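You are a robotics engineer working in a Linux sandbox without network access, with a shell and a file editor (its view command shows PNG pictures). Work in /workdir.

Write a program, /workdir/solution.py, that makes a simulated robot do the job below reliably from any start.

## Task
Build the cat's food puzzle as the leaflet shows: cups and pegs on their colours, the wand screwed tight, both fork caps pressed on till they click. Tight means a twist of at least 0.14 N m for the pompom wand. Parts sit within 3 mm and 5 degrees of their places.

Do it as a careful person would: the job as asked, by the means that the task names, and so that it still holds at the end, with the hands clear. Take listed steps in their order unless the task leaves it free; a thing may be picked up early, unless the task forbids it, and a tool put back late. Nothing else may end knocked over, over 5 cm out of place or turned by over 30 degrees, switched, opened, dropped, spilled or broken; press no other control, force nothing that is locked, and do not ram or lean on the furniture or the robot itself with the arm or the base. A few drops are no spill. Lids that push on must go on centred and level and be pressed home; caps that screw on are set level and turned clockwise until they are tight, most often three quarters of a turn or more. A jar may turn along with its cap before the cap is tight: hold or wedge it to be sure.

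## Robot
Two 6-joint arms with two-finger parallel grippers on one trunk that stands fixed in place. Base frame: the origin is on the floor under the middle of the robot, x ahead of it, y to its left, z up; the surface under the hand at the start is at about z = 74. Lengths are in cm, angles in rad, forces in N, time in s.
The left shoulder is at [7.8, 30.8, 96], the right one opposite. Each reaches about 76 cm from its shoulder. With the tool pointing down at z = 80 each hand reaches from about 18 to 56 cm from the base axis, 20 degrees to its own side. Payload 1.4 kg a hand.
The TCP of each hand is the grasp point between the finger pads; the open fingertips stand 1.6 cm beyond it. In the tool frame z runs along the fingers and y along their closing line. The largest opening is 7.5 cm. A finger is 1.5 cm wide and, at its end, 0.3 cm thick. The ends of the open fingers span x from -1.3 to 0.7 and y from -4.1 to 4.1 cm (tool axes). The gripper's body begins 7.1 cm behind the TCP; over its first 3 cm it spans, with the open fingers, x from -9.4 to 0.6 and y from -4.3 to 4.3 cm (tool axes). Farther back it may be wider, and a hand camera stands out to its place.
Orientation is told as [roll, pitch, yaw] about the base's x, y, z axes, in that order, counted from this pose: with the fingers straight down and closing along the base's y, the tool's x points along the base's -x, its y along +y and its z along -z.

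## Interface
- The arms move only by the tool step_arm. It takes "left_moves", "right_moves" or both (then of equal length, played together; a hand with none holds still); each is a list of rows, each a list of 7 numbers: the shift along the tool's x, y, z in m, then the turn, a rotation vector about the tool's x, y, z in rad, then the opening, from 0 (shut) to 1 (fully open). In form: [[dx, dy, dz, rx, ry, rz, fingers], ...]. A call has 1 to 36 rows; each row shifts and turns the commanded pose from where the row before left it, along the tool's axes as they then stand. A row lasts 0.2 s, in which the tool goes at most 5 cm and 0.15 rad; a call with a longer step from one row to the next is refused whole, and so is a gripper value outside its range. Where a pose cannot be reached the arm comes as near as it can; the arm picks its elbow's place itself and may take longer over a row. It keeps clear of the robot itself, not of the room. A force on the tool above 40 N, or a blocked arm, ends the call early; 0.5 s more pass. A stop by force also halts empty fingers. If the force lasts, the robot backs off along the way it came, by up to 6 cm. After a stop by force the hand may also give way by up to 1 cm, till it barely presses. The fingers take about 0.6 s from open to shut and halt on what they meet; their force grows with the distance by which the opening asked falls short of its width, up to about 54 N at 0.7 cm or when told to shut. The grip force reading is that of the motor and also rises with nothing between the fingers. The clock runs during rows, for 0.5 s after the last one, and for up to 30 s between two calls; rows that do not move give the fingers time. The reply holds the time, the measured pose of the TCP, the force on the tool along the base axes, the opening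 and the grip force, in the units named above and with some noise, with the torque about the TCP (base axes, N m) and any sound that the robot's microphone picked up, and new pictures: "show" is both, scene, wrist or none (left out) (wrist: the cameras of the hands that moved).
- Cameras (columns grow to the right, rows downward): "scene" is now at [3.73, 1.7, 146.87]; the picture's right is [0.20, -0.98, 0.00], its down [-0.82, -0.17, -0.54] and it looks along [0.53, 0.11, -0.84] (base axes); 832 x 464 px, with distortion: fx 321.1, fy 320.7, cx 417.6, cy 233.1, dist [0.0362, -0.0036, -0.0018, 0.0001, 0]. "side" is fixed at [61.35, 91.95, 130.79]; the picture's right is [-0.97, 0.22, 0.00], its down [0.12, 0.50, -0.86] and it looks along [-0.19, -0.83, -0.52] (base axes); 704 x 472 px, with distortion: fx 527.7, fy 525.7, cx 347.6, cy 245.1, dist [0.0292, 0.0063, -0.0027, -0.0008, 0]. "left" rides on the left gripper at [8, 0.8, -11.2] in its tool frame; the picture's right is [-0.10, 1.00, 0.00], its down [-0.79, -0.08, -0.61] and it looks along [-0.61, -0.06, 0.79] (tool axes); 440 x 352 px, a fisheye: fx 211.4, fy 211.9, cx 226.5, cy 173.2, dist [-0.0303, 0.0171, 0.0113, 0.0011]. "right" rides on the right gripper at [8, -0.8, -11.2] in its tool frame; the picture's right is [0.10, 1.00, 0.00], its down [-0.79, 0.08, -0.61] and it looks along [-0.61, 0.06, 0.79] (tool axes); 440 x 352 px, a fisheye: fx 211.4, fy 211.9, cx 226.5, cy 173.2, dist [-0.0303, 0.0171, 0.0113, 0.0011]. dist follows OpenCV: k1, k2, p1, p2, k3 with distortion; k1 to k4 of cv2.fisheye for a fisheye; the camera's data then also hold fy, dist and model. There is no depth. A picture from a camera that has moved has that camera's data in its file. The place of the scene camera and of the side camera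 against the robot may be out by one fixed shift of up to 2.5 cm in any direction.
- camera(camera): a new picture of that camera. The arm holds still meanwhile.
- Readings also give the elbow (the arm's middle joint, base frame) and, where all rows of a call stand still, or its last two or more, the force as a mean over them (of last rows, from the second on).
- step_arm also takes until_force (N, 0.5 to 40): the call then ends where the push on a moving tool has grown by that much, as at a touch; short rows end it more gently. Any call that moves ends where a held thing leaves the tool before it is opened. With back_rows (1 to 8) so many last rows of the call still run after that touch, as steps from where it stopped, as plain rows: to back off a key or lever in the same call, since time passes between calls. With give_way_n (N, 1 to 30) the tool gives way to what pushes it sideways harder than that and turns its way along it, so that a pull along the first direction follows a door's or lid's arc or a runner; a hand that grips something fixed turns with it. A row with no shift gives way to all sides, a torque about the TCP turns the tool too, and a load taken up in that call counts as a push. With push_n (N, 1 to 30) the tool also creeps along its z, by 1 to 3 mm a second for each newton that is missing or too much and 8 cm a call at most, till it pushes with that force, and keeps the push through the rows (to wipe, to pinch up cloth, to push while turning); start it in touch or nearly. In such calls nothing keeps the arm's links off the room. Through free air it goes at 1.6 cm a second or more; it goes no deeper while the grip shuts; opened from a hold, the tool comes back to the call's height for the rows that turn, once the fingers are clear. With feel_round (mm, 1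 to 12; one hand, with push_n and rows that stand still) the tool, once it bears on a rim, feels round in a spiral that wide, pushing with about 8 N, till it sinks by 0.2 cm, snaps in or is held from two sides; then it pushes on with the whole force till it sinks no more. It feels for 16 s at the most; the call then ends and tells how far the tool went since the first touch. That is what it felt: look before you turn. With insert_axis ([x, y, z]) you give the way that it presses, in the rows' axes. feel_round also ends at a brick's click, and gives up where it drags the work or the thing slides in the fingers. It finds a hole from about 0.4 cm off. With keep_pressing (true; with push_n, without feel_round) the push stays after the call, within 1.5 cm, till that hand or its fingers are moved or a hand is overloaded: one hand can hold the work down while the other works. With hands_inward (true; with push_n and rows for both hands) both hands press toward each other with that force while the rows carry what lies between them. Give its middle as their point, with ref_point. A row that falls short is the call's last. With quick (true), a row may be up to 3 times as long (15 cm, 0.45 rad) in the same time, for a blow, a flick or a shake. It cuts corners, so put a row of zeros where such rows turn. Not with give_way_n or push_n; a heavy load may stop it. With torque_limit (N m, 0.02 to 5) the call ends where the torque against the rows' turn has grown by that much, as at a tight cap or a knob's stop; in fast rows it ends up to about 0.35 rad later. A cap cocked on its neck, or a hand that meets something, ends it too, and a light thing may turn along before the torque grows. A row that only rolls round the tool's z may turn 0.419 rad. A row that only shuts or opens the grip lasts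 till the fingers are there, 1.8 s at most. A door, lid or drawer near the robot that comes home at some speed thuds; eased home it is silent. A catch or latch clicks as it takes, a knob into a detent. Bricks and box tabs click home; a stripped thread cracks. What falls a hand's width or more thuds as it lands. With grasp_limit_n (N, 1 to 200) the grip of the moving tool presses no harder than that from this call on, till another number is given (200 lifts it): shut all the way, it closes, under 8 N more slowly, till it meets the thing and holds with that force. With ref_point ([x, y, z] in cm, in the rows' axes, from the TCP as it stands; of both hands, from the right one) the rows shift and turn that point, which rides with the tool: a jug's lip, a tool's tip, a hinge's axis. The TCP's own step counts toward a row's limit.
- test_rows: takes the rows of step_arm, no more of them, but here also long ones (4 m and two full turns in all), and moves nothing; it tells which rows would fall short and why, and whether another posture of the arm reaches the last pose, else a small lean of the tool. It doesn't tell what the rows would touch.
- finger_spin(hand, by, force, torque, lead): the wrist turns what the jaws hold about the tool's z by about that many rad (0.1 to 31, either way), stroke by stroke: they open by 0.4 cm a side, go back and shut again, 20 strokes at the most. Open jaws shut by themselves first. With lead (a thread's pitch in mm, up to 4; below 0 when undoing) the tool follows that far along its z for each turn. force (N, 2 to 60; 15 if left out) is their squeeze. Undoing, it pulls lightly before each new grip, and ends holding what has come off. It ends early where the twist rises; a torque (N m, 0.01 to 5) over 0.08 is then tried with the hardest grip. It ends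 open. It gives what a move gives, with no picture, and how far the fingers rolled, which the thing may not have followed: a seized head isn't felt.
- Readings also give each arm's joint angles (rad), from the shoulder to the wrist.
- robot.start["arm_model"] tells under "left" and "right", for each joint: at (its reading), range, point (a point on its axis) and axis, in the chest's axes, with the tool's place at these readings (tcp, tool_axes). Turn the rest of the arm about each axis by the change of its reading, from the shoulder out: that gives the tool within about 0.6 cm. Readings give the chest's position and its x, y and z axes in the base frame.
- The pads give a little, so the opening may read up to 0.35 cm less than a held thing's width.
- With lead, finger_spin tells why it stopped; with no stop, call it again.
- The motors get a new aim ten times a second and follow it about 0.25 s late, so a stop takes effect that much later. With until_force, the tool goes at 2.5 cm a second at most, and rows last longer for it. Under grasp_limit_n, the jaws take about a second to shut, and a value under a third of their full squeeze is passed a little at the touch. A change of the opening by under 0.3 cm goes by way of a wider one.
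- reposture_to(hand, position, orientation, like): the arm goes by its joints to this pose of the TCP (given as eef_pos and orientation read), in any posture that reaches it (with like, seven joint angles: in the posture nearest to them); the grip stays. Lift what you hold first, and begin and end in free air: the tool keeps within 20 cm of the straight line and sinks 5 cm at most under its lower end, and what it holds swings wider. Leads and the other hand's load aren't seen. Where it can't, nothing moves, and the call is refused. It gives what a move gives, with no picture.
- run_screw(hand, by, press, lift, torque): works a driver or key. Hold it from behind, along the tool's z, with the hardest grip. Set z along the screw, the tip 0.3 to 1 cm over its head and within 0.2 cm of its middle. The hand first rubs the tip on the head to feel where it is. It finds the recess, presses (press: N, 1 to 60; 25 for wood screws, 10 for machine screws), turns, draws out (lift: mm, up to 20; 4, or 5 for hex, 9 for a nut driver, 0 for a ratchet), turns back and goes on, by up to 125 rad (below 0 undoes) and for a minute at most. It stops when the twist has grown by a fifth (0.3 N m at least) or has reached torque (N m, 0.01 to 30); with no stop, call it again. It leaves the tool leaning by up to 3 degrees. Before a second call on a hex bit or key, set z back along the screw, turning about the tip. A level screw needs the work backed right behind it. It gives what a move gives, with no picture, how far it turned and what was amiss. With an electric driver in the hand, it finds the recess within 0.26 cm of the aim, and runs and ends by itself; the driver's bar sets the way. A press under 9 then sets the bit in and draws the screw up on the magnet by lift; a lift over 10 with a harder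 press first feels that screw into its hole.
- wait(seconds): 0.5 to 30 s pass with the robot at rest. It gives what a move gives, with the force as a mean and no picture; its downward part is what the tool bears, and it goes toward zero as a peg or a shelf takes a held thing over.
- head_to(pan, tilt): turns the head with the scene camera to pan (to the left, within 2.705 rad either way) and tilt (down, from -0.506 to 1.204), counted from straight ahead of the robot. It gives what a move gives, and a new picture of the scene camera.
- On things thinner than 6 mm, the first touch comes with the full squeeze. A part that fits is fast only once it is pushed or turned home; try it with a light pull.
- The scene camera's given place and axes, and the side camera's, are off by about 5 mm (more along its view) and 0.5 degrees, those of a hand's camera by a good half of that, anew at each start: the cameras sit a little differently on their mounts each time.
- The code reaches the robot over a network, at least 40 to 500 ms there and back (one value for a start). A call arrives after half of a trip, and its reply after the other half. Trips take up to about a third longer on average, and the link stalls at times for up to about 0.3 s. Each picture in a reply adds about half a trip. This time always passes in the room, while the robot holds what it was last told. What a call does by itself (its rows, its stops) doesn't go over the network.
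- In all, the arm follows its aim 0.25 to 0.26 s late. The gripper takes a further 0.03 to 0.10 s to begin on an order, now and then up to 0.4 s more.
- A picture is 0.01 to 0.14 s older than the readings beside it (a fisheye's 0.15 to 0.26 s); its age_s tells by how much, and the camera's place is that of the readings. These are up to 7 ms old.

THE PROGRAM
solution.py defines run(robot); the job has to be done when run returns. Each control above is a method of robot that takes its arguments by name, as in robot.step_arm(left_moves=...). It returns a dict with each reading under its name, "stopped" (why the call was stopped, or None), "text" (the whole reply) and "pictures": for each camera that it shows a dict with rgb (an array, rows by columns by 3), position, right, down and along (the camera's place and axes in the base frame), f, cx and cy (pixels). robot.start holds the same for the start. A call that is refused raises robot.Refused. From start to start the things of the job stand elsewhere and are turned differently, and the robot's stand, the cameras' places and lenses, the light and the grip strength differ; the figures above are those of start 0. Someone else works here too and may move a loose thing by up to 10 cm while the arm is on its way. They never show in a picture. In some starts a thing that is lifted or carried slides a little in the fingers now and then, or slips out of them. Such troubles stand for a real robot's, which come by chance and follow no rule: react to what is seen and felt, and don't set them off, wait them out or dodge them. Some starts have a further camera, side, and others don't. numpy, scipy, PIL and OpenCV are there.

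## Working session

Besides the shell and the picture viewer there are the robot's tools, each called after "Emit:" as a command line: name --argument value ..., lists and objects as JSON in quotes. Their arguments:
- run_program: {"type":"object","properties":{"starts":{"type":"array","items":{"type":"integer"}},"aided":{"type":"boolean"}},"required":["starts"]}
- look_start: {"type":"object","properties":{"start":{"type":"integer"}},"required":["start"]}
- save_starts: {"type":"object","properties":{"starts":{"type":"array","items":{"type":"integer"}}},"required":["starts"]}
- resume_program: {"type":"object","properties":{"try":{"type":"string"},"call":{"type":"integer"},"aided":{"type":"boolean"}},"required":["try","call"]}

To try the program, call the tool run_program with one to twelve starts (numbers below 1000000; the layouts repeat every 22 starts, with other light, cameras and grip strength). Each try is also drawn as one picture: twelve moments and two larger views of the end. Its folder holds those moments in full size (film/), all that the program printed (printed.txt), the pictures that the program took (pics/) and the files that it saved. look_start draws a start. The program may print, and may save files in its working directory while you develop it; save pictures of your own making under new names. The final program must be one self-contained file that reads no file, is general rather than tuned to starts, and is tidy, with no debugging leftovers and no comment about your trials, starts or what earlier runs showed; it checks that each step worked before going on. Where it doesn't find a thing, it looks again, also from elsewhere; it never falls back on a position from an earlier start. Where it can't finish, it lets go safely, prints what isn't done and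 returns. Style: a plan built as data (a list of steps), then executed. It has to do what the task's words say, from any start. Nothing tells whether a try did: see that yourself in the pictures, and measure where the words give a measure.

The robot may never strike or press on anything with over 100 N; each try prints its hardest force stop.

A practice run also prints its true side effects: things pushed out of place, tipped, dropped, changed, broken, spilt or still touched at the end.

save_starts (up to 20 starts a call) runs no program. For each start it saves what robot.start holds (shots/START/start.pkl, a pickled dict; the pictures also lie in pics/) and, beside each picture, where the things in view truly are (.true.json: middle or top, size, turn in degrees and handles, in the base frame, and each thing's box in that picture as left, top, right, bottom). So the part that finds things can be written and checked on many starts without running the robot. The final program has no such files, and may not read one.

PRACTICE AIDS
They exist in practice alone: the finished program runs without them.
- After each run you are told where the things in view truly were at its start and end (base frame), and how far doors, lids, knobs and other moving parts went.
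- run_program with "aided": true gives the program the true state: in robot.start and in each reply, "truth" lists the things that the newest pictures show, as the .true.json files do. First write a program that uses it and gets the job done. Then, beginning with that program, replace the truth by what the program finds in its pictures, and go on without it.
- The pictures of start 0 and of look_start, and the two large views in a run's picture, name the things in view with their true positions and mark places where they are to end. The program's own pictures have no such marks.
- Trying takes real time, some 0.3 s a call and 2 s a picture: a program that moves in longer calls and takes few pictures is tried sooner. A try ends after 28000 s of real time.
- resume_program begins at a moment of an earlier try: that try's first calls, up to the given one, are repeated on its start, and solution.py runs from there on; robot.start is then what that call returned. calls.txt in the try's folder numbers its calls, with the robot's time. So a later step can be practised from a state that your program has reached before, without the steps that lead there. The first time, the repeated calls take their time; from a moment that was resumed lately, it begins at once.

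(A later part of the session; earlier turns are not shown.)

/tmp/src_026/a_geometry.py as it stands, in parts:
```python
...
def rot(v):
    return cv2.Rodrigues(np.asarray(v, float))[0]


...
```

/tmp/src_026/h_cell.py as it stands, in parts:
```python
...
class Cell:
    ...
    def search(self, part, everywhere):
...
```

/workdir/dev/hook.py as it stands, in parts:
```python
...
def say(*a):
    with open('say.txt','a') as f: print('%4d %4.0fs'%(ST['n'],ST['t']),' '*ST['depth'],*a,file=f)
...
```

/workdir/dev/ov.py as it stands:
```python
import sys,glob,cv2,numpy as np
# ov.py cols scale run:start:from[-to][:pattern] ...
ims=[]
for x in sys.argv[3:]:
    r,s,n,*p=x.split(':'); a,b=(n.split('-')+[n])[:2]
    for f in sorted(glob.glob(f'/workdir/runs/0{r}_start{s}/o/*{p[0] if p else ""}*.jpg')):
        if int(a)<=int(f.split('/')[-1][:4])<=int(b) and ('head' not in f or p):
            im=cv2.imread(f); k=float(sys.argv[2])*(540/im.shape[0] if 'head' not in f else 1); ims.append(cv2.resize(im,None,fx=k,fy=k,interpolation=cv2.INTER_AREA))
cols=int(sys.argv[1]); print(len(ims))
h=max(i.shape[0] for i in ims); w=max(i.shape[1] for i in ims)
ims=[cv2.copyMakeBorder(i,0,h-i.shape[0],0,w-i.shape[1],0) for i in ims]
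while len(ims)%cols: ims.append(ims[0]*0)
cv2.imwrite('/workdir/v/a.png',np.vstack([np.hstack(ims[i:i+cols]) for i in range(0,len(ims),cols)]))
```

```bash
cd /workdir && ./lg 26 11 474 553 'left_|look_at_load zz' | cut -c1-175; echo; ./lg 26 19 198 226 | cut -c1-175
```

```text
 474 = look good 363 bias [-0.1 0.1 0.0]d [-0.2 -0.2 -1.1]mm
 474 = still_there True 0.61 n55
 474 = next_carry orange tall peg at (59.9 -32.8 74.4 y-89 l0) right g8 t50 w1.6 -> board(4.8 8.0 1.2 y0 l0) (11s cpu; total cpu 298 wall 2101)
 474 pick tall peg
 475 = look good 103 bias [0.0 -0.0 -0.0]d [0.3 0.1 -0.2]mm
 475 = spot 0.82 moved [0.0 0.0 -0.0]d [0.1 0.0 0.0]mm
 476 = reach_down miss [-0.2 -0.2 -0.0]d [-0.6 0.7 0.3]mm
 477 = look good 84 bias [0.1 0.0 -0.1]d [0.0 -0.2 -0.3]mm
 478 mv lag [-0.06 0.15 0.51] F [-0.8 -0.1 -0.4] Tq [0.0 0.02 0.0] w 1.46 59.7 
 479 picked lag [0.48 0.18 3.11] F [-0.9 0.6 -0.5] Tq [-0.02 -0.02 0.03] w 1.46 60.0 
 479 press_in tilt 50 view -0.55 0.83 room 4.7 gap 1.1
 481 hook_in pull [0.55 -0.83]
 482 = look good 146 bias [0.0 0.1 -0.0]d [-0.2 -0.1 -0.6]mm
 482 = look_at_load 48/54 moved [-0.5 0.6 0.0]d [-0.7 -0.5 0.2]mm
 484 = look good 172 bias [-0.0 0.0 0.0]d [-0.2 0.2 -0.4]mm
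 484 = hover miss [-0.0 -0.0 0.1]d [-0.5 0.2 -0.3]mm
 485 bear [9.2 6.4 0.2]d [-2.3 1.9 10.9]mm lag [-4.37 -2.69 -8.19] F [-3.4 -2.2 6.7] Tq [-0.11 0.15 0.0] w 1.46 60.4 
 486 bear [10.4 6.7 0.2]d [-0.0 2.3 11.4]mm lag [-9.97 -5.6 -14.43] F [-0.5 0.1 3.1] Tq [0.1 -0.09 -0.01] w 1.46 60.4 
 487 bear [9.8 6.6 0.2]d [-0.1 2.2 10.0]mm lag [-8.22 -5.69 -13.97] F [-3.5 -1.4 5.7] Tq [-0.03 0.06 0.02] w 1.46 60.1 
 488 bear [9.8 6.6 0.2]d [-0.3 2.2 9.9]mm lag [-8.38 -5.92 -15.14] F [-2.5 -1.1 7.5] Tq [-0.01 0.05 -0.02] w 1.46 60.1 
 489 bear [0.6 1.2 0.3]d [-1.9 2.7 10.0]mm lag [-9.44 -6.93 -14.89] F [-2.3 -0.2 6.3] Tq [0.02 0.07 0.05] w 1.46 59.8 
 490 bear [0.8 1.1 0.4]d [-4.0 5.5 9.1]mm lag [-13.99 -7.24 -20.89] F [-1.9 -2.3 10.7] Tq [-0.09 0.12 0.02] w 1.46 60.3 
 491 = look good 151 bias [0.2 -0.2 -0.3]d [1.3 -1.1 3.0]mm
 491 = look_at_load 33/41 moved [0.4 -0.4 -0.0]d [0.3 0.3 -0.2]mm
 491 = off_seat high 12.4 aside 8.1 lean 2.3
 493 hook_in pull [0.55 -0.83]
 494 = look good 140 bias [-0.0 0.1 0.1]d [-0.4 0.5 -0.7]mm
 494 = look_at_load 49/55 moved [-0.2 0.3 0.0]d [-0.3 -0.1 0.1]mm
 496 = look good 172 bias [-0.0 0.1 0.0]d [-0.2 0.1 -0.5]mm
 496 = hover miss [-0.0 0.1 0.0]d [-0.3 -0.1 -0.2]mm
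 497 bear [8.9 6.3 0.3]d [-1.4 1.8 10.5]mm lag [-4.07 -1.92 -7.78] F [-1.8 -1.5 5.5] Tq [-0.04 0.08 -0.05] w 1.46 60.1 
 498 bear [10.0 6.7 0.4]d [-0.2 2.1 10.8]mm lag [-9.58 -5.84 -13.89] F [2.3 1.0 3.9] Tq [-0.03 -0.03 0.03] w 1.46 59.6 
 499 bear [9.7 6.6 0.4]d [-0.3 1.9 9.7]mm lag [-7.78 -5.81 -14.06] F [-4.6 -2.1 6.9] Tq [-0.05 0.08 0.02] w 1.46 60.1 
 500 bear [0.4 1.4 0.4]d [-1.8 2.9 9.6]mm lag [-9.62 -6.73 -14.67] F [-1.8 -0.5 7.0] Tq [0.0 0.02 0.02] w 1.46 60.0 
 501 bear [0.7 1.1 0.5]d [-4.3 6.2 8.6]mm lag [-14.09 -7.71 -20.56] F [-4.0 -1.3 9.6] Tq [-0.06 0.13 0.02] w 1.46 59.7 
 502 = look good 148 bias [0.3 -0.2 -0.2]d [1.3 -1.4 3.2]mm
 502 = look_at_load 32/41 moved [0.1 -0.2 -0.0]d [0.2 0.1 -0.1]mm
 502 = off_seat high 12.3 aside 8.8 lean 1.9
 504 hook_in pull [0.55 -0.83]
 505 = look good 142 bias [-0.0 0.0 0.0]d [-0.1 -0.1 -0.4]mm
 505 = look_at_load 49/55 moved [-0.1 0.2 0.0]d [-0.2 -0.1 0.0]mm
 507 = look good 172 bias [-0.0 0.0 0.0]d [-0.2 0.0 -0.6]mm
 507 = hover miss [-0.0 -0.1 0.0]d [0.4 -0.1 -1.3]mm
 508 bear [8.5 5.9 -0.3]d [-1.1 -0.4 6.8]mm lag [-2.96 -0.59 -3.27] F [0.7 0.1 1.0] Tq [0.01 -0.03 -0.04] w 1.46 60.4 
 509 bear [9.5 6.1 -0.3]d [1.1 0.2 6.7]mm lag [-8.96 -3.74 -9.04] F [4.7 2.8 0.0] Tq [0.07 -0.08 -0.04] w 1.46 59.8 
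 510 bear [9.3 6.1 -0.3]d [1.6 0.0 5.4]mm lag [-8.9 -4.6 -13.06] F [0.6 1.6 1.5] Tq [0.1 -0.12 0.01] w 1.46 60.3 
 511 bear [9.3 6.1 -0.3]d [1.6 0.2 4.1]mm lag [-9.15 -5.05 -13.02] F [-0.2 1.2 1.6] Tq [0.08 -0.1 0.0] w 1.46 60.1 
 512 bear [9.5 6.2 -0.2]d [1.8 0.2 3.8]mm lag [-8.96 -4.82 -13.95] F [1.7 1.7 2.3] Tq [0.11 -0.11 0.01] w 1.46 60.4 
 513 bear [-0.1 0.4 -0.1]d [1.5 -1.1 -1.1]mm lag [-8.62 -5.09 -8.92] F [-1.1 0.0 1.9] Tq [0.09 -0.07 -0.01] w 1.46 60.1 
 514 bear [0.1 0.5 -0.2]d [-0.2 -1.2 -3.8]mm lag [-12.24 -6.04 -17.81] F [-4.4 -1.6 9.4] Tq [-0.11 0.15 0.02] w 1.46 60.0 
 515 bear [0.0 0.5 -0.1]d [-1.5 -1.3 -4.6]mm lag [-12.4 -5.8 -19.68] F [-5.2 -2.5 12.7] Tq [-0.22 0.25 -0.01] w 1.46 60.1 
 516 = look good 183 bias [0.1 -0.3 -0.1]d [1.8 -1.4 3.6]mm
 516 = look_at_load 19/21 moved [0.5 -0.6 -0.0]d [0.7 0.8 0.0]mm
 516 = off_seat high -0.5 aside 1.7 lean 1.5
 516 let_go 
 519 = look good 168 bias [-0.0 0.1 -0.1]d [-0.1 -0.6 -0.8]mm
 519 = still_there True 0.76 n62
 519 = next_carry orange tall peg at (59.8 -23.6 74.4 y-89 l0) right g8 t50 w1.6 -> board(9.2 8.0 1.2 y0 l0) (10s cpu; total cpu 317 wall 2234)
 519 pick tall peg
 520 = look good 104 bias [0.1 -0.0 0.2]d [-0.1 1.3 0.1]mm
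 520 = spot 0.79 moved [0.0 0.0 0.0]d [-0.7 0.3 0.0]mm
 521 = reach_down miss [-0.1 -0.1 -0.2]d [-0.7 -0.5 -1.1]mm
 522 = look good 87 bias [0.1 0.0 0.1]d [-0.3 1.3 -0.4]mm
 523 mv lag [1.21 -0.3 0.47] F [-0.5 -0.2 0.9] Tq [-0.02 0.02 -0.01] w 1.46 59.5 
 524 picked lag [1.72 -0.56 2.05] F [0.9 0.9 -1.3] Tq [-0.02 -0.02 0.01] w 1.46 60.3 
 524 press_in tilt 50 view -0.23 0.97 room 6.3 gap 2.1
 526 hook_in pull [0.23 -0.97]
 527 = look good 168 bias [-0.0 0.0 0.1]d [-0.4 1.1 -0.3]mm
 527 = look_at_load 49/56 moved [-0.1 0.2 0.0]d [-0.2 0.0 -0.1]mm
 529 = look good 193 bias [0.0 0.0 0.1]d [-0.2 0.7 -0.1]mm
 530 = hover miss [-0.0 0.2 -0.1]d [0.4 0.3 0.2]mm
 531 bear [10.7 2.6 0.3]d [-0.8 2.2 10.5]mm lag [-4.71 -2.04 -8.84] F [-3.5 -1.0 4.4] Tq [-0.02 -0.01 0.01] w 1.45 59.7 
 532 bear [12.0 2.9 0.2]d [-0.0 1.7 10.8]mm lag [-10.94 -3.89 -15.2 ] F [1.7 1.0 4.0] Tq [0.02 -0.02 0.03] w 1.45 60.7 
 533 bear [11.4 2.8 0.3]d [0.1 1.8 9.3]mm lag [-10.09 -3.76 -15.29] F [-4.1 -2.5 7.1] Tq [0.0 -0.01 0.0] w 1.45 59.7 
 534 bear [11.4 2.8 0.3]d [0.3 1.8 9.4]mm lag [-10.18 -3.8 -16.75] F [-2.6 -1.6 6.1] Tq [0.0 0.03 0.01] w 1.45 60.1 
 535 bear [1.1 0.3 0.3]d [-0.4 3.6 9.2]mm lag [-11.97 -4.82 -15.66] F [-3.4 -1.1 7.1] Tq [0.01 0.06 0.0] w 1.45 60.0 
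 536 bear [1.4 0.3 0.4]d [-2.2 7.6 8.4]mm lag [-15.73 -6.51 -21.66] F [-5.9 -1.1 10.2] Tq [0.01 0.18 0.05] w 1.45 60.0 
 537 = look good 186 bias [0.1 -0.2 0.0]d [1.6 0.8 3.0]mm
 537 = look_at_load 49/56 moved [0.0 0.3 0.0]d [-0.2 0.0 0.1]mm
 537 = off_seat high 12.1 aside 9.9 lean 1.4
 539 hook_in pull [-0.23 0.97]
 540 = look good 199 bias [-0.0 0.1 -0.1]d [0.0 -1.4 -0.9]mm
 540 = look_at_load 51/54 moved [0.2 -0.5 0.0]d [0.4 0.1 -0.2]mm
 543 = look good 189 bias [-0.0 0.1 -0.2]d [0.2 -1.4 -0.8]mm
 543 = hover miss [-0.2 0.0 -0.1]d [0.4 -0.0 -0.8]mm
 544 bear [-10.8 -2.8 -0.2]d [1.1 -3.8 10.3]mm lag [-3.45 -0.99 -4.75] F [-1.7 -0.9 2.8] Tq [-0.03 0.06 0.02] w 1.45 60.2 
 545 bear [-10.7 -2.9 -0.3]d [-0.1 0.0 6.2]mm lag [2.44 1.02 2.68] F [3.5 1.9 -0.7] Tq [0.01 0.06 0.01] w 1.45 59.9 
 546 bear [-10.8 -2.9 -0.3]d [-0.4 -0.3 3.7]mm lag [3.2 0.96 0.68] F [0.2 -0.5 2.4] Tq [-0.06 0.06 0.03] w 1.45 59.5 
 547 bear [-10.8 -2.7 -0.2]d [-0.1 -0.1 3.1]mm lag [2.73 1.67 -1.37] F [1.5 -0.7 4.3] Tq [-0.07 0.17 0.0] w 1.45 60.5 
 548 bear [0.2 -0.1 -0.2]d [0.1 0.7 -0.9]mm lag [-2.16 -0.1 -2.61] F [1.3 1.1 2.6] Tq [-0.01 0.07 0.07] w 1.45 59.8 
 549 bear [0.0 -0.3 -0.1]d [0.9 -0.6 -4.7]mm lag [-11.75 -3.55 -17.9 ] F [-5.7 -1.6 12.3] Tq [-0.08 0.27 0.04] w 1.45 59.9 
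 550 bear [0.1 -0.3 -0.2]d [1.6 -0.5 -5.5]mm lag [-13.19 -3.76 -20.86] F [-9.3 -3.3 15.2] Tq [-0.13 0.33 0.04] w 1.45 60.0 
 551 = look good 183 bias [0.3 -0.4 0.2]d [1.3 -0.9 3.9]mm
 551 = look_at_load 35/38 moved [-0.0 -0.0 -0.0]d [-0.1 -0.1 0.2]mm
 551 = off_seat high -0.4 aside 1.4 lean 0.7
 551 let_go 

 198 = find_on_table purple drum 0.82 (73.4 34.3 76.1 y-26 l0)
 198 search drum
 198 = search (73.4 34.3 76.1 y-26 l0)
 198 = find_missing 
 198 carry_out ======== pegs
 198 = next_carry orange tall peg at (56.4 -32.9 74.4 y-105 l0) right g5 t30 w1.6 -> board(4.8 8.0 1.2 y0 l0) (26s cpu; total cpu 157 wall 992)
 198 pick tall peg
 199 = look good 107 bias [0.2 -0.2 -0.1]d [0.8 0.7 1.1]mm
 199 = spot 0.88 moved [0.0 0.0 0.0]d [0.1 0.3 0.0]mm
 201 = reach_down miss [0.1 -0.2 -0.2]d [0.6 0.3 0.1]mm
 202 = look good 93 bias [0.2 -0.1 -0.1]d [0.6 0.1 0.6]mm
 203 mv lag [-0.39 -0.26 0.36] F [0.3 0.3 0.3] Tq [0.01 0.02 0.01] w 1.43 60.4 
 204 picked lag [0.05 -0.58 0.79] F [0.7 0.2 -0.5] Tq [-0.02 0.0 -0.02] w 1.44 60.1 
 204 press_in tilt 30 view 0.90 0.22 room 6.8 gap 1.5
 206 hook_in pull [-0.97 -0.24]
 207 = look good 394 bias [-0.2 -0.0 0.2]d [-0.5 0.7 -0.4]mm
 207 = look_at_load 42/49 moved [-0.1 -0.1 -0.0]d [-0.0 -0.2 -0.0]mm
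 210 = look good 247 bias [-0.2 0.0 0.2]d [-0.3 0.4 -1.1]mm
 215 = hover miss [0.1 -0.2 0.2]d [0.2 0.9 0.4]mm
 216 bear [2.4 -10.5 -0.2]d [2.5 0.6 11.9]mm lag [-5.51 -3.43 -5.47] F [-0.1 -0.4 6.1] Tq [-0.02 0.02 -0.01] w 1.44 60.2 
 217 bear [2.9 -11.3 0.0]d [1.1 1.5 11.3]mm lag [-12.98 -7.04 -9.77] F [-0.6 0.3 7.1] Tq [-0.06 -0.01 0.01] w 1.44 60.0 
 218 bear [2.4 -11.0 0.1]d [0.7 1.8 10.8]mm lag [-12.25 -6.5 -10.09] F [0.6 -1.5 5.3] Tq [-0.02 -0.04 -0.01] w 1.44 60.0 
 219 bear [-0.0 -0.6 -0.2]d [2.2 1.7 10.4]mm lag [-12.67 -5.35 -8.74] F [-1.5 -1.1 4.8] Tq [-0.01 -0.05 0.01] w 1.44 60.0 
 220 bear [-0.1 -0.1 -0.2]d [3.2 0.3 9.3]mm lag [-10.43 -4.64 -11.6 ] F [-3.0 -1.9 10.9] Tq [-0.06 0.06 -0.02] w 1.44 60.0 
 221 = look good 351 bias [-0.0 -0.4 0.1]d [0.4 -0.1 1.6]mm
 221 = look_at_load 42/49 moved [-0.2 0.0 -0.0]d [0.0 0.1 -0.0]mm
 221 = off_seat high 12.1 aside 4.4 lean 0.5
 223 hook_in pull [0.97 0.24]
 224 = look good 366 bias [-0.3 0.2 -0.2]d [-0.6 -2.2 -0.8]mm
 224 = look_at_load 47/51 moved [-0.0 0.2 -0.0]d [-0.3 -0.0 0.3]mm
```

```bash
cd /workdir && cat > dev/ins.py <<'E'
import sys,re,glob
rows=[]
for d in sorted(glob.glob('/workdir/runs/0%s_start*'%sys.argv[1]),key=lambda d:int(d.split('start')[1])):
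    L=open(d+'/say.txt').read().split('\n'); kind=None
    for i,l in enumerate(L):
        m=re.search(r'= next_carry \w+ ([\w ]+) at .* (left|right) (g\d+)',l)
        if m: kind=m[1]; side=m[2][0]; g=m[3]
        m=re.search(r'(press_in|set_down) tilt (\d+) view (\S+) (\S+)',l)
        if m: tilt=int(m[2]); v=(float(m[3]),float(m[4]))
        if '= sink_straight' in l:
            b=re.search(r'bear \[(.*?)\]d \[(.*?)\]mm.*F \[(.*?)\]',L[i-1]); 
            if not b: continue
            p=[float(x) for x in b[2].split()]; n=(v[0]**2+v[1]**2)**.5+1e-9; u=(v[0]/n,v[1]/n)
            al=p[0]*u[0]+p[1]*u[1]; la=-p[0]*u[1]+p[1]*u[0]
            nxt=next((x for x in L[i+1:i+12] if 'off_seat' in x),'') if 'True' in l else ''
            rows.append((kind,tilt,'%s:%s %s%s t%d along %.1f lat %.1f z %.1f rot[%s] %s %s'%(d.split('start')[1],l.split()[0],side,g,tilt,al,la,p[2],b[1],l.split()[-1][0],nxt.split('off_seat')[-1].replace(' high','').replace(' aside','').replace(' lean',''))))
k=None
for r in sorted(rows):
    if r[0]!=k: k=r[0]; print(k)
    print('  ',r[2])
E
python3 dev/ins.py 26
```

```text
cup
   17:489 lg2 t0 along -0.7 lat -0.1 z 7.8 rot[0.2 -0.4 -0.2] T  -0.4 0.5 0.9
   17:514 lg2 t0 along -6.3 lat 1.1 z 4.4 rot[0.2 -1.7 0.0] T  0.3 2.3 0.5
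   17:531 lg2 t0 along -2.8 lat 0.4 z 4.9 rot[-0.1 -0.4 0.2] T  -0.4 0.4 1.0
   21:869 lg2 t0 along -2.5 lat -0.3 z 10.7 rot[0.2 0.7 0.2] F 
   19:574 lg4 t20 along -2.0 lat -0.8 z 12.0 rot[0.5 0.3 -0.1] F 
   21:903 lg4 t20 along 0.5 lat 1.3 z 11.3 rot[-0.1 -0.0 0.2] F 
   21:936 lg5 t30 along 6.0 lat -0.4 z 11.9 rot[1.0 -0.8 0.1] F 
   24:420 lg5 t30 along -1.0 lat -0.2 z 4.4 rot[0.2 -0.0 0.1] T  -3.0 4.0 1.6
   19:607 lg7 t44 along 3.2 lat -0.4 z 11.1 rot[-0.3 -1.4 0.4] F 
drum
   17:157 lg23 t17 along -0.3 lat 0.6 z 12.2 rot[0.1 0.0 -0.1] T  -1.8 7.4 2.4
   17:172 lg23 t17 along -0.3 lat -0.2 z 11.6 rot[0.3 -0.1 0.1] T  -2.1 6.0 2.0
   11:421 lg23 t30 along 0.8 lat -0.8 z 11.4 rot[-0.0 0.1 -0.1] T  -1.6 2.7 1.2
   16:288 lg3 t30 along 0.3 lat -1.2 z 11.8 rot[-0.2 -0.3 -0.1] T  -3.0 2.0 1.3
   21:628 lg23 t30 along 0.0 lat 0.1 z 13.2 rot[0.2 0.1 0.3] T  -0.9 3.7 1.6
   18:277 lg3 t31 along -1.3 lat 0.2 z 14.3 rot[0.0 0.1 0.1] T  -0.6 4.9 2.2
   13:159 lg4 t40 along -0.0 lat 0.4 z 12.9 rot[-0.1 0.3 0.2] T  -1.0 5.1 3.3
   26:284 lg5 t42 along 0.4 lat 0.8 z 12.8 rot[-0.3 -0.0 0.3] T  -0.5 5.0 1.6
   15:199 lg23 t53 along 0.4 lat 0.4 z 14.5 rot[0.1 0.2 -0.2] T  -0.3 3.2 0.6
fence
   11:625 rg4 t20 along 3.7 lat -0.2 z 11.4 rot[0.7 0.1 0.2] F 
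   21:846 rg4 t20 along 0.3 lat -0.9 z 5.3 rot[0.1 -0.1 0.2] T  0.3 1.9 0.3
   20:676 rg6 t27 along -0.2 lat 1.2 z 5.7 rot[-0.0 0.2 -0.0] T  4.6 1.3 0.4
   24:365 rg5 t30 along 0.5 lat -1.1 z 8.2 rot[0.3 -0.1 -0.0] F 
   24:337 rg6 t37 along 1.8 lat 1.4 z 8.9 rot[0.0 -0.2 -0.1] F 
   29:417 rg7 t42 along 5.9 lat -0.5 z 10.7 rot[1.3 -0.1 -0.0] F 
   20:567 lg7 t44 along 0.4 lat 1.6 z 10.9 rot[0.7 0.7 0.2] F 
   18:739 lg8 t50 along 2.4 lat -0.5 z 6.6 rot[-0.6 -0.1 -0.6] T  2.1 1.4 1.4
   19:459 rg9 t55 along -0.3 lat -0.6 z 5.2 rot[0.2 0.1 -0.0] T  0.8 17.7 0.4
   20:754 rg20 t55 along 5.4 lat -1.3 z 14.9 rot[2.1 -0.5 -1.2] F 
   19:492 rg9 t56 along 2.0 lat -0.7 z 5.6 rot[0.3 0.2 -0.3] T  -0.5 14.8 0.9
fork
   13:138 rg3 t10 along -0.2 lat -0.4 z 5.6 rot[-0.1 0.1 -0.1] T  0.2 0.5 1.1
   16:266 rg4 t20 along -0.6 lat -0.9 z 4.7 rot[-0.0 -0.2 -0.1] T  -1.6 1.1 0.7
   24:138 lg5 t30 along 0.7 lat 1.1 z 9.7 rot[0.3 -0.0 0.3] F 
   21:460 lg6 t35 along 0.8 lat -1.1 z 7.9 rot[0.3 -0.1 -0.0] T  7.0 4.9 0.9
   21:509 lg6 t36 along 2.2 lat -0.3 z 7.1 rot[0.4 -0.2 -0.0] T  4.7 6.3 1.3
   15:178 rg17 t37 along 0.2 lat -0.8 z 7.0 rot[0.1 -0.0 0.0] T  -1.6 0.6 0.5
   18:224 rg6 t37 along 0.1 lat 0.2 z 4.5 rot[-0.0 -0.2 -0.1] T  -1.0 3.2 0.8
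   21:605 lg6 t37 along 0.6 lat 0.9 z 8.0 rot[0.3 -0.1 0.1] T  -2.7 0.5 0.3
   29:144 lg19 t50 along 2.3 lat 0.2 z 9.2 rot[-0.5 -0.7 -0.2] F 
   11:348 lg32 t60 along 1.7 lat 0.2 z 9.5 rot[0.1 -0.5 -0.1] F 
   11:398 lg21 t60 along -0.6 lat 1.1 z 7.3 rot[0.3 -0.3 -0.2] T  -1.6 2.5 1.2
   11:313 lg21 t61 along 0.5 lat -0.2 z 5.1 rot[-0.4 -0.2 -0.2] T 
   11:358 lg32 t61 along 1.1 lat -0.5 z 5.3 rot[-0.1 -0.4 -0.5] T  -2.7 5.5 2.2
lid
   24:489 lg3 t10 along -0.2 lat 0.3 z 0.7 rot[-0.0 0.2 0.1] T  -1.7 0.9 0.5
   19:683 lg4 t20 along 0.1 lat 0.2 z 4.0 rot[-0.0 0.0 -0.3] T  -1.7 1.6 0.2
   17:624 lg5 t30 along 0.4 lat -0.2 z 0.6 rot[-0.2 -0.1 -0.3] T  -1.4 0.2 0.4
short peg
   13:374 rg2 t0 along -0.1 lat 0.0 z 6.1 rot[0.2 0.1 0.2] T  -0.2 0.3 1.0
   18:366 lg3 t10 along -0.6 lat -0.4 z 6.5 rot[-0.2 0.0 0.2] T  -0.7 0.8 0.8
   11:468 rg6 t37 along -0.5 lat -1.6 z 3.6 rot[-0.2 -0.0 0.2] T  -0.2 0.5 0.1
   21:707 rg6 t37 along -0.1 lat 1.0 z 6.5 rot[-0.0 0.1 0.1] T  -1.6 0.5 0.3
   24:221 lg6 t37 along -0.5 lat -0.6 z 4.1 rot[0.2 0.0 -0.1] T  -1.6 0.2 0.5
   21:659 rg7 t44 along 7.1 lat -0.6 z 12.5 rot[1.2 0.5 -0.1] F 
   29:235 rg17 t45 along -0.5 lat -0.5 z 5.5 rot[-0.3 -0.2 0.3] T  1.0 4.4 0.6
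   24:191 lg8 t50 along 4.5 lat -1.9 z 12.9 rot[1.6 0.1 0.3] F 
   17:254 rg19 t52 along 0.7 lat -0.5 z 6.9 rot[-0.1 0.3 0.2] T  1.1 0.7 0.4
   29:193 rg20 t52 along -0.6 lat 1.7 z 10.5 rot[-0.2 0.5 0.5] F 
   26:489 rg9 t55 along 2.9 lat -2.1 z 12.7 rot[1.0 -0.1 0.1] F 
   13:339 rg22 t60 along 2.0 lat -0.1 z 7.8 rot[-0.5 0.2 -0.3] T  3.4 15.1 3.7
   13:486 rg22 t60 along 5.6 lat -1.8 z 11.2 rot[-1.6 -0.6 -0.1] F 
   13:509 rg22 t60 along 5.7 lat -2.2 z 11.7 rot[-1.8 -0.5 0.4] F 
   26:519 rg22 t60 along 1.7 lat -2.8 z 7.4 rot[0.2 -0.9 -0.6] T  0.7 7.3 2.4
tall peg
   17:298 rg3 t10 along -0.2 lat -0.4 z 4.2 rot[-0.1 -0.1 0.1] T  0.5 0.8 0.2
   13:453 rg4 t20 along -0.6 lat -0.4 z 12.7 rot[0.0 -0.1 0.0] F 
   26:378 lg9 t42 along 4.0 lat 0.5 z 7.5 rot[-0.4 -0.7 -0.1] T  -3.1 7.8 1.1
   11:563 rg7 t44 along 0.8 lat 0.1 z 5.0 rot[0.1 -0.0 0.1] T  -1.0 1.2 0.1
   21:768 rg7 t44 along 0.3 lat -1.1 z 6.7 rot[-0.1 -0.1 -0.2] T  -0.7 1.2 0.5
   24:269 lg7 t44 along -0.4 lat 0.5 z 5.0 rot[-0.0 0.0 0.3] T  -0.1 0.5 0.5
   19:307 rg8 t50 along 1.2 lat 0.2 z 5.1 rot[0.5 0.1 0.2] T  -0.4 1.4 0.6
   20:490 lg8 t50 along 0.2 lat -0.1 z 5.8 rot[0.0 0.1 -0.1] T  -0.9 0.8 1.3
   21:750 rg8 t50 along 0.4 lat 1.4 z 6.3 rot[0.0 0.0 0.1] T  -0.6 1.3 0.7
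   21:730 rg9 t55 along 0.3 lat 1.0 z 4.8 rot[0.2 -0.2 -0.0] T  -0.3 1.2 0.9
   18:531 rg10 t60 along 3.8 lat 0.9 z 12.3 rot[-0.8 -0.9 -0.1] F 
   18:624 rg10 t65 along 1.7 lat 1.1 z 7.0 rot[-0.1 -0.4 -0.1] T  0.1 8.6 0.9
wand
   13:39 rg3 t30 along 9.4 lat -2.2 z 6.8 rot[-1.5 0.2 -0.2] F 
   17:33 rg3 t30 along -3.4 lat -0.1 z 4.3 rot[0.3 -0.4 -0.0] T  5.0 0.3 1.4
   19:37 rg3 t30 along -1.6 lat -0.1 z 3.8 rot[-0.1 0.2 -0.0] T  4.4 0.6 0.9
   26:92 rg3 t30 along -2.2 lat -0.5 z 4.0 rot[-0.3 0.1 -0.1] T  4.7 0.5 1.1
   13:47 rg3 t34 along -5.0 lat -0.9 z 3.7 rot[0.8 0.3 -0.1] T  5.1 0.4 1.7
   15:36 rg4 t37 along -3.0 lat 1.1 z 3.8 rot[0.1 -0.3 0.2] T  4.7 0.7 1.3
   29:66 rg4 t37 along -2.4 lat 0.6 z 3.6 rot[-0.5 -0.1 0.2] T  4.4 0.8 1.2
   11:104 rg5 t44 along -1.6 lat 0.4 z 3.2 rot[-0.2 -0.1 -0.1] T  3.8 1.3 1.4
   16:110 rg5 t44 along -0.6 lat -0.2 z 3.0 rot[0.0 -0.1 -0.2] T  3.9 0.9 1.0
   21:107 rg5 t44 along 6.9 lat -0.7 z 6.6 rot[1.0 0.6 0.2] F 
   21:117 rg5 t44 along -2.4 lat 0.5 z 2.4 rot[-0.4 -0.3 0.0] T  4.1 1.1 1.4
   18:37 rg6 t50 along -2.1 lat 0.1 z 3.4 rot[0.3 0.2 -0.0] T  4.1 0.9 1.1
   20:102 rg8 t60 along -1.9 lat -0.1 z 2.7 rot[-0.4 -0.2 -0.1] T  3.7 1.6 1.3
   24:39 lg8 t60 along 5.9 lat 0.6 z 6.8 rot[1.0 -0.2 -0.2] F 
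   24:46 lg8 t60 along 1.0 lat 0.7 z 3.4 rot[0.3 -0.1 0.1] T  3.8 2.0 0.7
```

```bash
cd /workdir && grep -h "END cpu" runs/026_*/say.txt; ls shots | head -3; f=$(ls shots/0/pics/*.true.json | head -1); head -c 900 $f; echo; cat truth.py | head -20; ls runs/026_start17 runs/026_start17/pics | head -30
```

```text
 680 2009s  END cpu 461 wall 2900
 613 1579s  END cpu 579 wall 2900
 331  988s  END cpu 289 wall 1838
 352  936s  END cpu 282 wall 1762
 631 1457s  END cpu 401 wall 2521
 818 2044s  END cpu 387 wall 2903
 700 1910s  END cpu 469 wall 2904
 776 2295s  END cpu 383 wall 2906
1027 2099s  END cpu 350 wall 2901
 500 1290s  END cpu 263 wall 1985
 755 1784s  END cpu 455 wall 2906
 665 2207s  END cpu 428 wall 2902
0
1
10
{"time_s": 0.0, "things": [{"name": "puzzle board", "centre": [52.2, 6.0, 75.6], "size": [32.0, 21.0, 3.3], "yaw": -84.0, "tilt": 0, "foot_top_z": [74.0, 77.3], "box": [35, 163, 142, 249]}, {"name": "treat cup", "centre": [60.4, 35.3, 75.5], "size": [4.2, 4.2, 3.0], "yaw": 18.0, "tilt": 0, "foot_top_z": [74.0, 77.0], "box": [198, 213, 216, 233]}, {"name": "cup lid", "centre": [29.2, 35.7, 75.5], "size": [4.5, 4.5, 3.0], "yaw": 24.0, "tilt": 0, "foot_top_z": [74.0, 77.0], "box": [159, 81, 189, 109]}, {"name": "treat cup", "centre": [30.0, 47.6, 75.5], "size": [4.2, 4.2, 3.0], "yaw": -138.0, "tilt": 0, "foot_top_z": [74.0, 77.0], "box": [236, 74, 267, 105]}, {"name": "cup lid", "centre": [47.9, 34.3, 75.5], "size": [4.5, 4.5, 3.0], "yaw": -9.0, "tilt": 0, "foot_top_z": [74.0, 77.0], "box": [180, 174, 203, 194]}, {"name": "treat cup", "centre": [31.4, 25.7, 75.5], "size": [4.2, 4.2, 3.0], "
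import json,glob
def truth(s):
    out={}
    for f in sorted(glob.glob(f'shots/{s}/pics/*.true.json')):
        for t in json.load(open(f))['things']:
            out[(t['name'],tuple(t['centre']))]=t
    return list(out.values())
runs/026_start17:
calls.txt
film
film.png
lk
o
pics
printed.txt
say.txt
solution.py
st

runs/026_start17/pics:
000_left.json
000_left.png
000_right.json
000_right.png
000_scene.json
000_scene.png
000_side.json
000_side.png
006_scene.json
006_scene.png
007_left.json
007_left.png
009_left.json
009_left.png
011_left.json
011_left.png
012_left.json
```

```bash
cd /workdir && grep -h "out of reach" runs/026_*/say.txt | cut -c1-330 | head -30; grep -n "JOINT_RANGE\b.*=\|FOREARM_BEND.*=" src/a_geometry.py; sed -n '/^def room/,$p' src/a_geometry.py
```

```text
 227  595s     ~ step_arm right hand out of reach, approached as far as the arm can: row 14 (row 14: the arm would meet the robot's body; short by 1.2 cm and 0.0 rad)
 228  596s     ~ step_arm right hand out of reach, approached as far as the arm can: row 1 (row 1: the arm would meet the robot's body; short by 1.0 cm and 0.0 rad)
 239  657s     ~ step_arm right hand out of reach, approached as far as the arm can: row 3 (row 3: the arm would meet the robot's body; short by 2.0 cm and 0.0 rad)
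 246  687s     ~ step_arm right hand out of reach, approached as far as the arm can: row 10 (row 10: the arm would meet the robot's body; short by 0.9 cm and 0.0 rad)
 253  719s     ~ step_arm right hand out of reach, approached as far as the arm can: row 10 (row 10: the arm would meet the robot's body; short by 2.1 cm and 0.0 rad)
 291  809s     ~ step_arm right hand out of reach, approached as far as the arm can: row 31 (row 31: joint 4 at its end (1 is at the shoulder); short by 1.0 cm and 0.035 rad)
 209  502s     ~ step_arm right hand out of reach, approached as far as the arm can: row 1 (row 1: the arm can't take that pose from this posture; short by 0.0 cm and 0.157 rad)
 210  503s     ~ step_arm right hand out of reach, approached as far as the arm can: row 1 (row 1: the arm can't take that pose from this posture; short by 6.7 cm and 0.087 rad)
 214  516s     ~ step_arm right hand out of reach, approached as far as the arm can: row 1 (row 1: joint 3, 4 at its end (1 is at the shoulder); short by 0.7 cm and 0.017 rad)
 216  518s     ~ step_arm right hand out of reach, approached as far as the arm can: row 1 (row 1: joint 3, 4 at its end (1 is at the shoulder); short by 0.5 cm and 0.017 rad)
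 218  520s     ~ step_arm right hand out of reach, approached as far as the arm can: row 1 (row 1: joint 3, 4 at its end (1 is at the shoulder); short by 0.5 cm and 0.0 rad)
 220  523s     ~ step_arm right hand out of reach, approached as far as the arm can: row 2 (row 2: joint 3, 4 at its end (1 is at the shoulder); short by 1.9 cm and 0.087 rad)
 222  525s     ~ step_arm right hand out of reach, approached as far as the arm can: row 2 (row 2: joint 4 at its end (1 is at the shoulder); short by 1.1 cm and 0.017 rad)
 224  528s     ~ step_arm right hand out of reach, approached as far as the arm can: row 2 (row 2: joint 4 at its end (1 is at the shoulder); short by 1.7 cm and 0.07 rad)
 232  517s      ~ step_arm right hand out of reach, approached as far as the arm can: row 1 (row 1: the arm can't take that pose from this posture; short by 0.8 cm and 0.035 rad)
  78  266s     ~ step_arm right hand out of reach, approached as far as the arm can: row 1 (row 1: the arm can't take that pose from this posture; short by 0.0 cm and 0.192 rad)
  79  267s     ~ step_arm right hand out of reach, approached as far as the arm can: row 1 (row 1: the arm can't take that pose from this posture; short by 8.6 cm and 0.087 rad)
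  81  270s     ~ step_arm right hand out of reach, approached as far as the arm can: row 1 (row 1: the arm can't take that pose from this posture; short by 0.7 cm and 0.0 rad)
121:JOINT_RANGE = np.array([[-2.58, 3.01], [-1.53, 2.05], [0.035, 3.05], [-1.535, 1.535], [0.035, 3.1], [-2.059, 2.059]])
122:UPPER_ARM, FOREARM, FOREARM_BEND = 26.4, math.hypot(24.5, 6.0), math.atan2(6.0, 24.5)
def room(side, T, offsets):
    """How far inside the arm's range a pose lies, in cm; a joint's degree counts as a quarter of a cm."""
    q, spare = joints(side, T)
    inside = np.minimum(q - np.maximum(offsets, 0) - JOINT_RANGE[:, 0], JOINT_RANGE[:, 1] - q + np.minimum(offsets, 0)).min(-1)
    return np.minimum(spare, inside / DEG / 4)
```

```bash
cd /workdir && sed -n '/^# ---.*arm\|^SIDE\|^TABLE/,/^def room/p' src/a_geometry.py | tail -62; ./lg 26 16 196 212 | cut -c1-200; ./lg 26 29 68 82 | cut -c1-200; ./lg 26 15 223 230 | cut -c1-200
```

```text
SIDE = {"left": 1.0, "right": -1.0}
JOINT_RANGE = np.array([[-2.58, 3.01], [-1.53, 2.05], [0.035, 3.05], [-1.535, 1.535], [0.035, 3.1], [-2.059, 2.059]])
UPPER_ARM, FOREARM, FOREARM_BEND = 26.4, math.hypot(24.5, 6.0), math.atan2(6.0, 24.5)
FLANGE = np.array([[0, 0, 1], [0, 1, 0], [-1, 0, 0.0]])


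def arm_base(side):
    return np.array([6.0, 30.0 * SIDE[side], 96.0])


def forward(side, q):
    """The tool's pose at these joint angles, and the places of the elbow and the wrist."""
    s = SIDE[side]
    R = rz(-s * q[0])
    elbow = arm_base(side) + R @ [2, 0, 0] + R @ ry(q[1]) @ [0, 0, UPPER_ARM]
    R = R @ ry(q[1] + q[2] - math.pi / 2)
    wrist = elbow + R @ [24.5, 0, 6.0]
    R = R @ ry(q[3])
    hand = wrist + R @ [7.4, 0, 0]
    R = R @ rz(s * (q[4] - math.pi / 2)) @ rx(-s * q[5])
    return pose(R @ FLANGE, hand + R @ [16.63, 0, -4.4]), elbow, wrist


def joints(side, T):
    """Joint angles for one tool pose or a stack of them, and the reach to spare in cm."""
    s = SIDE[side]
    y, z = T[..., :3, 1], T[..., :3, 2]
    w = T[..., :3, 3] - 4.4 * T[..., :3, 0] - 16.63 * z - arm_base(side)
    swing = np.arctan2(w[..., 1], w[..., 0])
    c, n = np.cos(swing), np.sin(swing)
    aside = np.arcsin(np.clip(c * z[..., 1] - n * z[..., 0], -1, 1))
    pitch = np.arctan2(-z[..., 2], c * z[..., 0] + n * z[..., 1])
    out = np.hypot(w[..., 0], w[..., 1]) - 2 - 7.4 * np.cos(pitch)
    high = w[..., 2] + 7.4 * np.sin(pitch)
    span = np.hypot(out, high)
    bend = np.arccos(np.clip((span**2 - UPPER_ARM**2 - FOREARM**2) / (2 * UPPER_ARM * FOREARM), -1, 1))
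    shoulder = np.arctan2(out, high) - np.arctan2(FOREARM * np.sin(bend), UPPER_ARM + FOREARM * np.cos(bend))
    elbow = bend + FOREARM_BEND
    y_out, y_side = c * y[..., 0] + n * y[..., 1], c * y[..., 1] - n * y[..., 0]
    y_along = np.cos(pitch) * y_out - np.sin(pitch) * y[..., 2]
    roll = np.arctan2(np.sin(pitch) * y_out + np.cos(pitch) * y[..., 2], np.cos(aside) * y_side - np.sin(aside) * y_along)
    q = np.stack([-s * swing, shoulder, elbow, pitch - shoulder - elbow + math.pi / 2, math.pi / 2 + s * aside, -s * roll], -1)
    return q, UPPER_ARM + FOREARM - span


def room(side, T, offsets):
 199 mv lag [-3.19 -4.04 -4.13] F [3.3 0.2 3.0] Tq [-0.01 0.12 0.04] w 2.66 38.9 
 200 ~ step_arm stopped in row 27 (right hand): the torque grew by the amount asked; the commanded pose is now the measured one
 200 mv lag [0. 0.02 -0. ] F [0.7 0.0 0.7] Tq [-0.01 0.02 -0.04] w 2.62 39.0 STOP
 200 tighten idle -0.00
 201 mv lag [0.23 -1.57 0.03] F [0.5 -1.3 0.1] Tq [-0.2 0.0 0.05] w 2.62 39.2 
 202 mv lag [-1.86 -3.29 -0.94] F [1.6 0.8 0.2] Tq [-0.57 0.1 -0.04] w 2.62 39.1 
 203 mv lag [-14.36 -14.39 -18.47] F [0.3 3.9 8.5] Tq [-0.34 0.08 0.02] w 2.62 39.4 
 204 mv lag [-24.91 -24.5 -32.12] F [-2.6 6.2 19.5] Tq [-0.16 0.04 0.08] w 2.62 39.0 
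 205 mv lag [-38.29 -38.68 -42.11] F [-3.4 7.1 24.0] Tq [-0.03 -0.08 0.05] w 2.61 38.1 
 206 mv lag [-52.86 -51.29 -54.29] F [-7.2 8.6 33.8] Tq [0.25 -0.26 -0.01] w 2.56 36.0 
 207 ~ step_arm stopped in row 2 (right hand): the force on the tool passed its limit at 44 N (the readings are from after the stop); the commanded pose is now the measur
 207 mv lag [-0.11 -0.11 -0.01] F [-17.8 4.0 10.8] Tq [0.27 -0.45 -0.06] w 2.54 34.6 STOP
 207 = tighten False
 209 ~ step_arm right hand out of reach approached as far as the arm can: row 1 (row 1: the arm can't take that pose from this posture; short by 0.0 cm and 0.157 rad)
 209 mv lag [-0.18 -0.26 0.01] F [1.1 3.4 3.8] Tq [-0.24 0.15 -0.1] w 4.53 3.8 
 210 ~ step_arm right hand out of reach approached as far as the arm can: row 1 (row 1: the arm can't take that pose from this posture; short by 6.7 cm and 0.087 rad)
 210 recover !!!! Trouble: the hand was stopped at the wand
 212 ~ step_arm stopped in row 36 (right hand): the arm was blocked; the commanded pose is now the measured one
 212 = next_carry none
 212 recover !!!! Trouble: no way to get at a part for the wand
 68 = look good 496 bias [-0.0 -0.2 -0.0]d [0.9 -1.0 1.4]mm
 68 = look_at_load 123/133 moved [0.4 -0.5 -0.0]d [1.1 1.0 0.1]mm
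 68 = off_seat high 4.4 aside 0.8 lean 1.2
 70 ~ step_arm stopped in row 13 (right hand): the torque grew by the amount asked; the commanded pose is now the measured one
 70 mv lag [0.02 0. 0.02] F [2.4 1.5 1.6] Tq [0.04 0.07 -0.02] w 2.64 38.1 STOP
 70 tighten idle 0.00
 71 mv lag [0.15 -1.4 0.27] F [-0.6 -0.6 -2.9] Tq [-0.15 0.1 0.05] w 2.64 37.3 
 72 mv lag [-1.93 -0.73 -0.47] F [0.0 -2.4 -2.2] Tq [-0.18 0.12 -0.01] w 2.64 38.1 
 73 mv lag [-12.19 -7.35 -12.61] F [-0.5 1.6 6.7] Tq [-0.44 0.16 -0.03] w 2.62 38.0 
 74 mv lag [-21.44 -13.42 -23.25] F [-2.8 2.3 17.5] Tq [-0.17 0.14 0.05] w 2.62 38.3 
 75 mv lag [-31.13 -19.15 -28.63] F [-9.8 -0.2 26.1] Tq [0.06 -0.14 -0.01] w 2.6 37.8 
 76 ~ step_arm stopped in row 3 (right hand): the force on the tool passed its limit at 43 N (the readings are from after the stop); the commanded pose is now the measure
 76 mv lag [-0.02 -0.02 -0.01] F [-27.4 -14.2 5.1] Tq [0.01 0.02 -0.01] w 2.54 32.1 STOP
 76 = tighten False
 78 ~ step_arm right hand out of reach approached as far as the arm can: row 1 (row 1: the arm can't take that pose from this posture; short by 0.0 cm and 0.192 rad)
 78 mv lag [0.01 0.02 -0.01] F [2.0 1.0 0.8] Tq [-0.12 0.2 -0.05] w 4.44 1.9 
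 79 ~ step_arm right hand out of reach approached as far as the arm can: row 1 (row 1: the arm can't take that pose from this posture; short by 8.6 cm and 0.087 rad)
 79 recover !!!! Trouble: the hand was stopped at the wand
 81 ~ step_arm right hand out of reach approached as far as the arm can: row 1 (row 1: the arm can't take that pose from this posture; short by 0.7 cm and 0.0 rad)
 81 = next_carry none
 81 recover !!!! Trouble: no way to get at a part for the wand
 223 = look good 57 bias [0.1 0.1 0.3]d [-0.2 1.3 -0.4]mm
 223 = still_there True 0.06 n63
 223 = next_carry black cap at (26.8 24.0 74.0 y-120 l0) right g8 t50 w4.2 -> board(-13.6 5.0 7.8 y0 l0) (1s cpu; total cpu 100 wall 779)
 223 pick cap
 226 = look good 0 bias [-0.0 -0.0 -0.0]d [0.0 0.0 0.0]mm
 226 recover !!!! Changed: the cap lies a little otherwise
 226 = next_carry black cap at (27.9 25.0 74.0 y-128 l0) right g8 t50 w4.2 -> board(-13.6 5.0 7.8 y0 l0) (1s cpu; total cpu 103 wall 798)
 226 pick cap
 227 ~ step_arm right hand out of reach approached as far as the arm can: row 14 (row 14: the arm would meet the robot's body; short by 1.2 cm and 0.0 rad)
 227 recover !!!! Trouble: the arm was stopped on its way
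 228 ~ step_arm right hand out of reach approached as far as the arm can: row 1 (row 1: the arm would meet the robot's body; short by 1.0 cm and 0.0 rad)
```

```bash
cd /workdir && ./lg 26 17 496 518 | cut -c1-175; ./lg 26 21 922 960 | cut -c1-175
```

```text
 496 = look good 227 bias [-0.1 -0.1 0.0]d [0.3 -0.8 0.4]mm
 496 = still_there True 0.40 n40
 496 = next_carry yellow cup at (41.5 51.0 74.0 y4 l0) left g2 t0 w4.1 -> board(-6.2 -6.6 1.2 y0 l0) (6s cpu; total cpu 361 wall 2228)
 496 pick cup
 497 = look good 0 bias [0.0 0.0 -0.0]d [0.0 0.0 0.0]mm
 497 = spot 0.80 moved [0.0 0.0 -0.0]d [-2.4 6.6 0.0]mm
 500 = reach_down miss [-0.2 0.0 0.2]d [-0.2 0.6 0.2]mm
 501 = look good 0 bias [-0.0 0.0 0.0]d [0.0 0.0 0.0]mm
 502 mv lag [-0.94 -0.7 -1.63] F [-0.9 0.0 2.3] Tq [0.03 -0.04 -0.01] w 4.02 26.9 
 503 picked lag [-1.39 0.06 -0.35] F [0.1 0.3 -0.8] Tq [0.0 -0.01 -0.04] w 4.02 27.3 
 503 press_in tilt 0 view -0.59 -0.15 room 5.9 gap 0.5
 503 sink_straight 
 504 = look good 152 bias [-0.1 -0.1 -0.2]d [-0.2 -1.9 0.3]mm
 504 = look_at_load 6/39 moved [-0.1 0.3 0.0]d [-0.4 -0.1 -0.4]mm
 508 = look good 144 bias [-0.1 -0.1 -0.1]d [0.2 -1.9 1.4]mm
 513 = hover miss [-0.5 0.2 0.1]d [-1.0 -0.3 0.3]mm
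 514 bear [0.2 -1.7 0.0]d [6.4 0.5 4.4]mm lag [5.03 4.35 -6.87] F [-1.6 -0.3 10.0] Tq [-0.04 0.08 -0.05] w 4.0 27.3 
 514 = sink_straight True
 515 bear [0.1 0.5 0.1]d [3.8 1.2 -1.2]mm lag [-3.28 6.04 -9.63] F [3.1 -0.7 17.5] Tq [0.13 0.05 -0.02] w 4.03 26.8 
 516 bear [-0.1 -0.1 0.1]d [3.9 1.3 -2.5]mm lag [-0.96 5.78 -13.87] F [-0.6 0.1 22.5] Tq [0.02 -0.12 0.0] w 4.03 26.4 
 517 = look good 112 bias [0.2 0.2 0.3]d [1.6 -0.6 3.5]mm
 517 = look_at_load 8/17 moved [0.0 -0.2 -0.0]d [0.2 -0.1 0.6]mm
 517 = off_seat high 0.3 aside 2.3 lean 0.5
 517 let_go 
 922 = look good 198 bias [0.1 0.0 -0.0]d [-0.2 0.0 -0.6]mm
 922 = still_there True 0.22 n41
 922 = next_carry blue cup at (46.5 23.3 74.0 y0 l0) left g5 t30 w4.1 -> board(-0.2 -6.6 1.2 y0 l0) (2s cpu; total cpu 318 wall 2663)
 922 pick cup
 923 = look good 108 bias [-0.2 -0.1 -0.0]d [0.2 -0.6 0.5]mm
 923 = spot 0.65 moved [0.0 0.0 0.1]d [-7.0 1.7 0.0]mm
 927 = reach_down miss [-0.1 0.0 -0.1]d [-1.0 -0.0 0.4]mm
 928 = look good 82 bias [-0.1 -0.1 -0.0]d [0.3 -0.5 0.6]mm
 930 mv lag [-1.19 -0.64 -4.44] F [0.1 -0.3 0.5] Tq [0.04 0.05 -0.02] w 4.08 25.9 
 931 picked lag [-0.78 -1.12 -3.38] F [-0.1 -0.2 -0.8] Tq [0.0 0.01 -0.02] w 4.08 26.8 
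 931 press_in tilt 30 view 0.52 0.77 room 9.4 gap 0.4
 931 sink_straight 
 932 = look good 162 bias [0.1 0.1 -0.2]d [-0.6 -0.5 -0.7]mm
 932 = look_at_load 38/52 moved [0.7 1.0 0.0]d [0.1 0.5 0.4]mm
 935 = look good 171 bias [0.1 0.0 -0.1]d [-0.7 -0.7 -1.0]mm
 935 = hover miss [0.1 0.0 0.0]d [0.4 0.1 -1.1]mm
 936 bear [1.0 -0.8 0.1]d [3.7 4.7 11.9]mm lag [-3.74 4.2 -13.62] F [-2.3 1.2 9.1] Tq [-0.05 0.08 -0.02] w 4.08 27.1 
 936 = sink_straight False
 938 hook_in pull [-0.56 -0.83]
 939 = look good 157 bias [0.1 0.0 -0.1]d [-0.3 -0.0 -0.7]mm
 939 = look_at_load 40/50 moved [0.8 1.8 -0.0]d [-0.9 0.4 -0.1]mm
 941 = look good 146 bias [0.0 -0.0 -0.0]d [0.3 0.1 -0.0]mm
 946 = hover miss [-0.1 -0.0 0.2]d [-0.0 -0.7 -0.3]mm
 947 bear [5.0 -3.2 0.1]d [1.5 2.4 12.6]mm lag [-3.51 1.27 -9.4 ] F [-2.8 1.7 3.1] Tq [-0.03 -0.02 0.01] w 4.08 26.5 
 948 bear [5.8 -3.9 0.0]d [1.2 1.4 12.2]mm lag [-11.76 6.28 -14.09] F [1.1 0.7 4.1] Tq [-0.09 0.0 0.01] w 4.08 26.4 
 949 bear [5.6 -3.8 -0.1]d [1.5 0.7 11.3]mm lag [-10.08 6.01 -14.59] F [-2.2 2.6 5.4] Tq [-0.11 0.01 0.01] w 4.08 26.4 
 950 bear [5.6 -3.8 -0.1]d [1.1 1.0 11.1]mm lag [-11.07 5.11 -15.16] F [-2.0 1.8 6.7] Tq [-0.07 -0.02 0.0] w 4.08 26.1 
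 951 bear [0.6 -0.2 -0.0]d [1.9 1.6 11.6]mm lag [-10.18 5.71 -16.67] F [-2.0 2.8 9.7] Tq [-0.14 0.06 -0.07] w 4.08 26.3 
 952 bear [0.2 -0.1 -0.0]d [2.2 2.7 11.6]mm lag [-11.2 5.44 -18.45] F [-1.8 1.2 11.5] Tq [-0.12 0.1 -0.06] w 4.08 26.6 
 953 = look good 163 bias [0.0 -0.6 0.0]d [1.5 -2.3 1.7]mm
 953 = look_at_load 36/51 moved [-1.3 -2.5 -0.0]d [1.0 -0.7 -0.2]mm
 953 = off_seat high 13.3 aside 6.6 lean 3.7
 955 hook_in pull [-0.56 -0.83]
 956 = look good 153 bias [0.1 -0.0 0.0]d [0.1 -0.2 -0.6]mm
 956 = look_at_load 37/51 moved [1.2 2.0 0.0]d [-0.8 0.7 -0.1]mm
 958 = look good 151 bias [0.0 -0.0 -0.1]d [-0.3 -0.8 -0.2]mm
```

```bash
cd /workdir && python3 dev/ov.py 3 0.8 26:21:932-953:load 26:17:504-504:load 26:19:566-575:load && ls runs/026_start21/o | awk -F_ '$1>=932 && $1<=953'
```

```text
5
0932_load_cup.jpg
0939_load_cup.jpg
0953_load_cup.jpg
```

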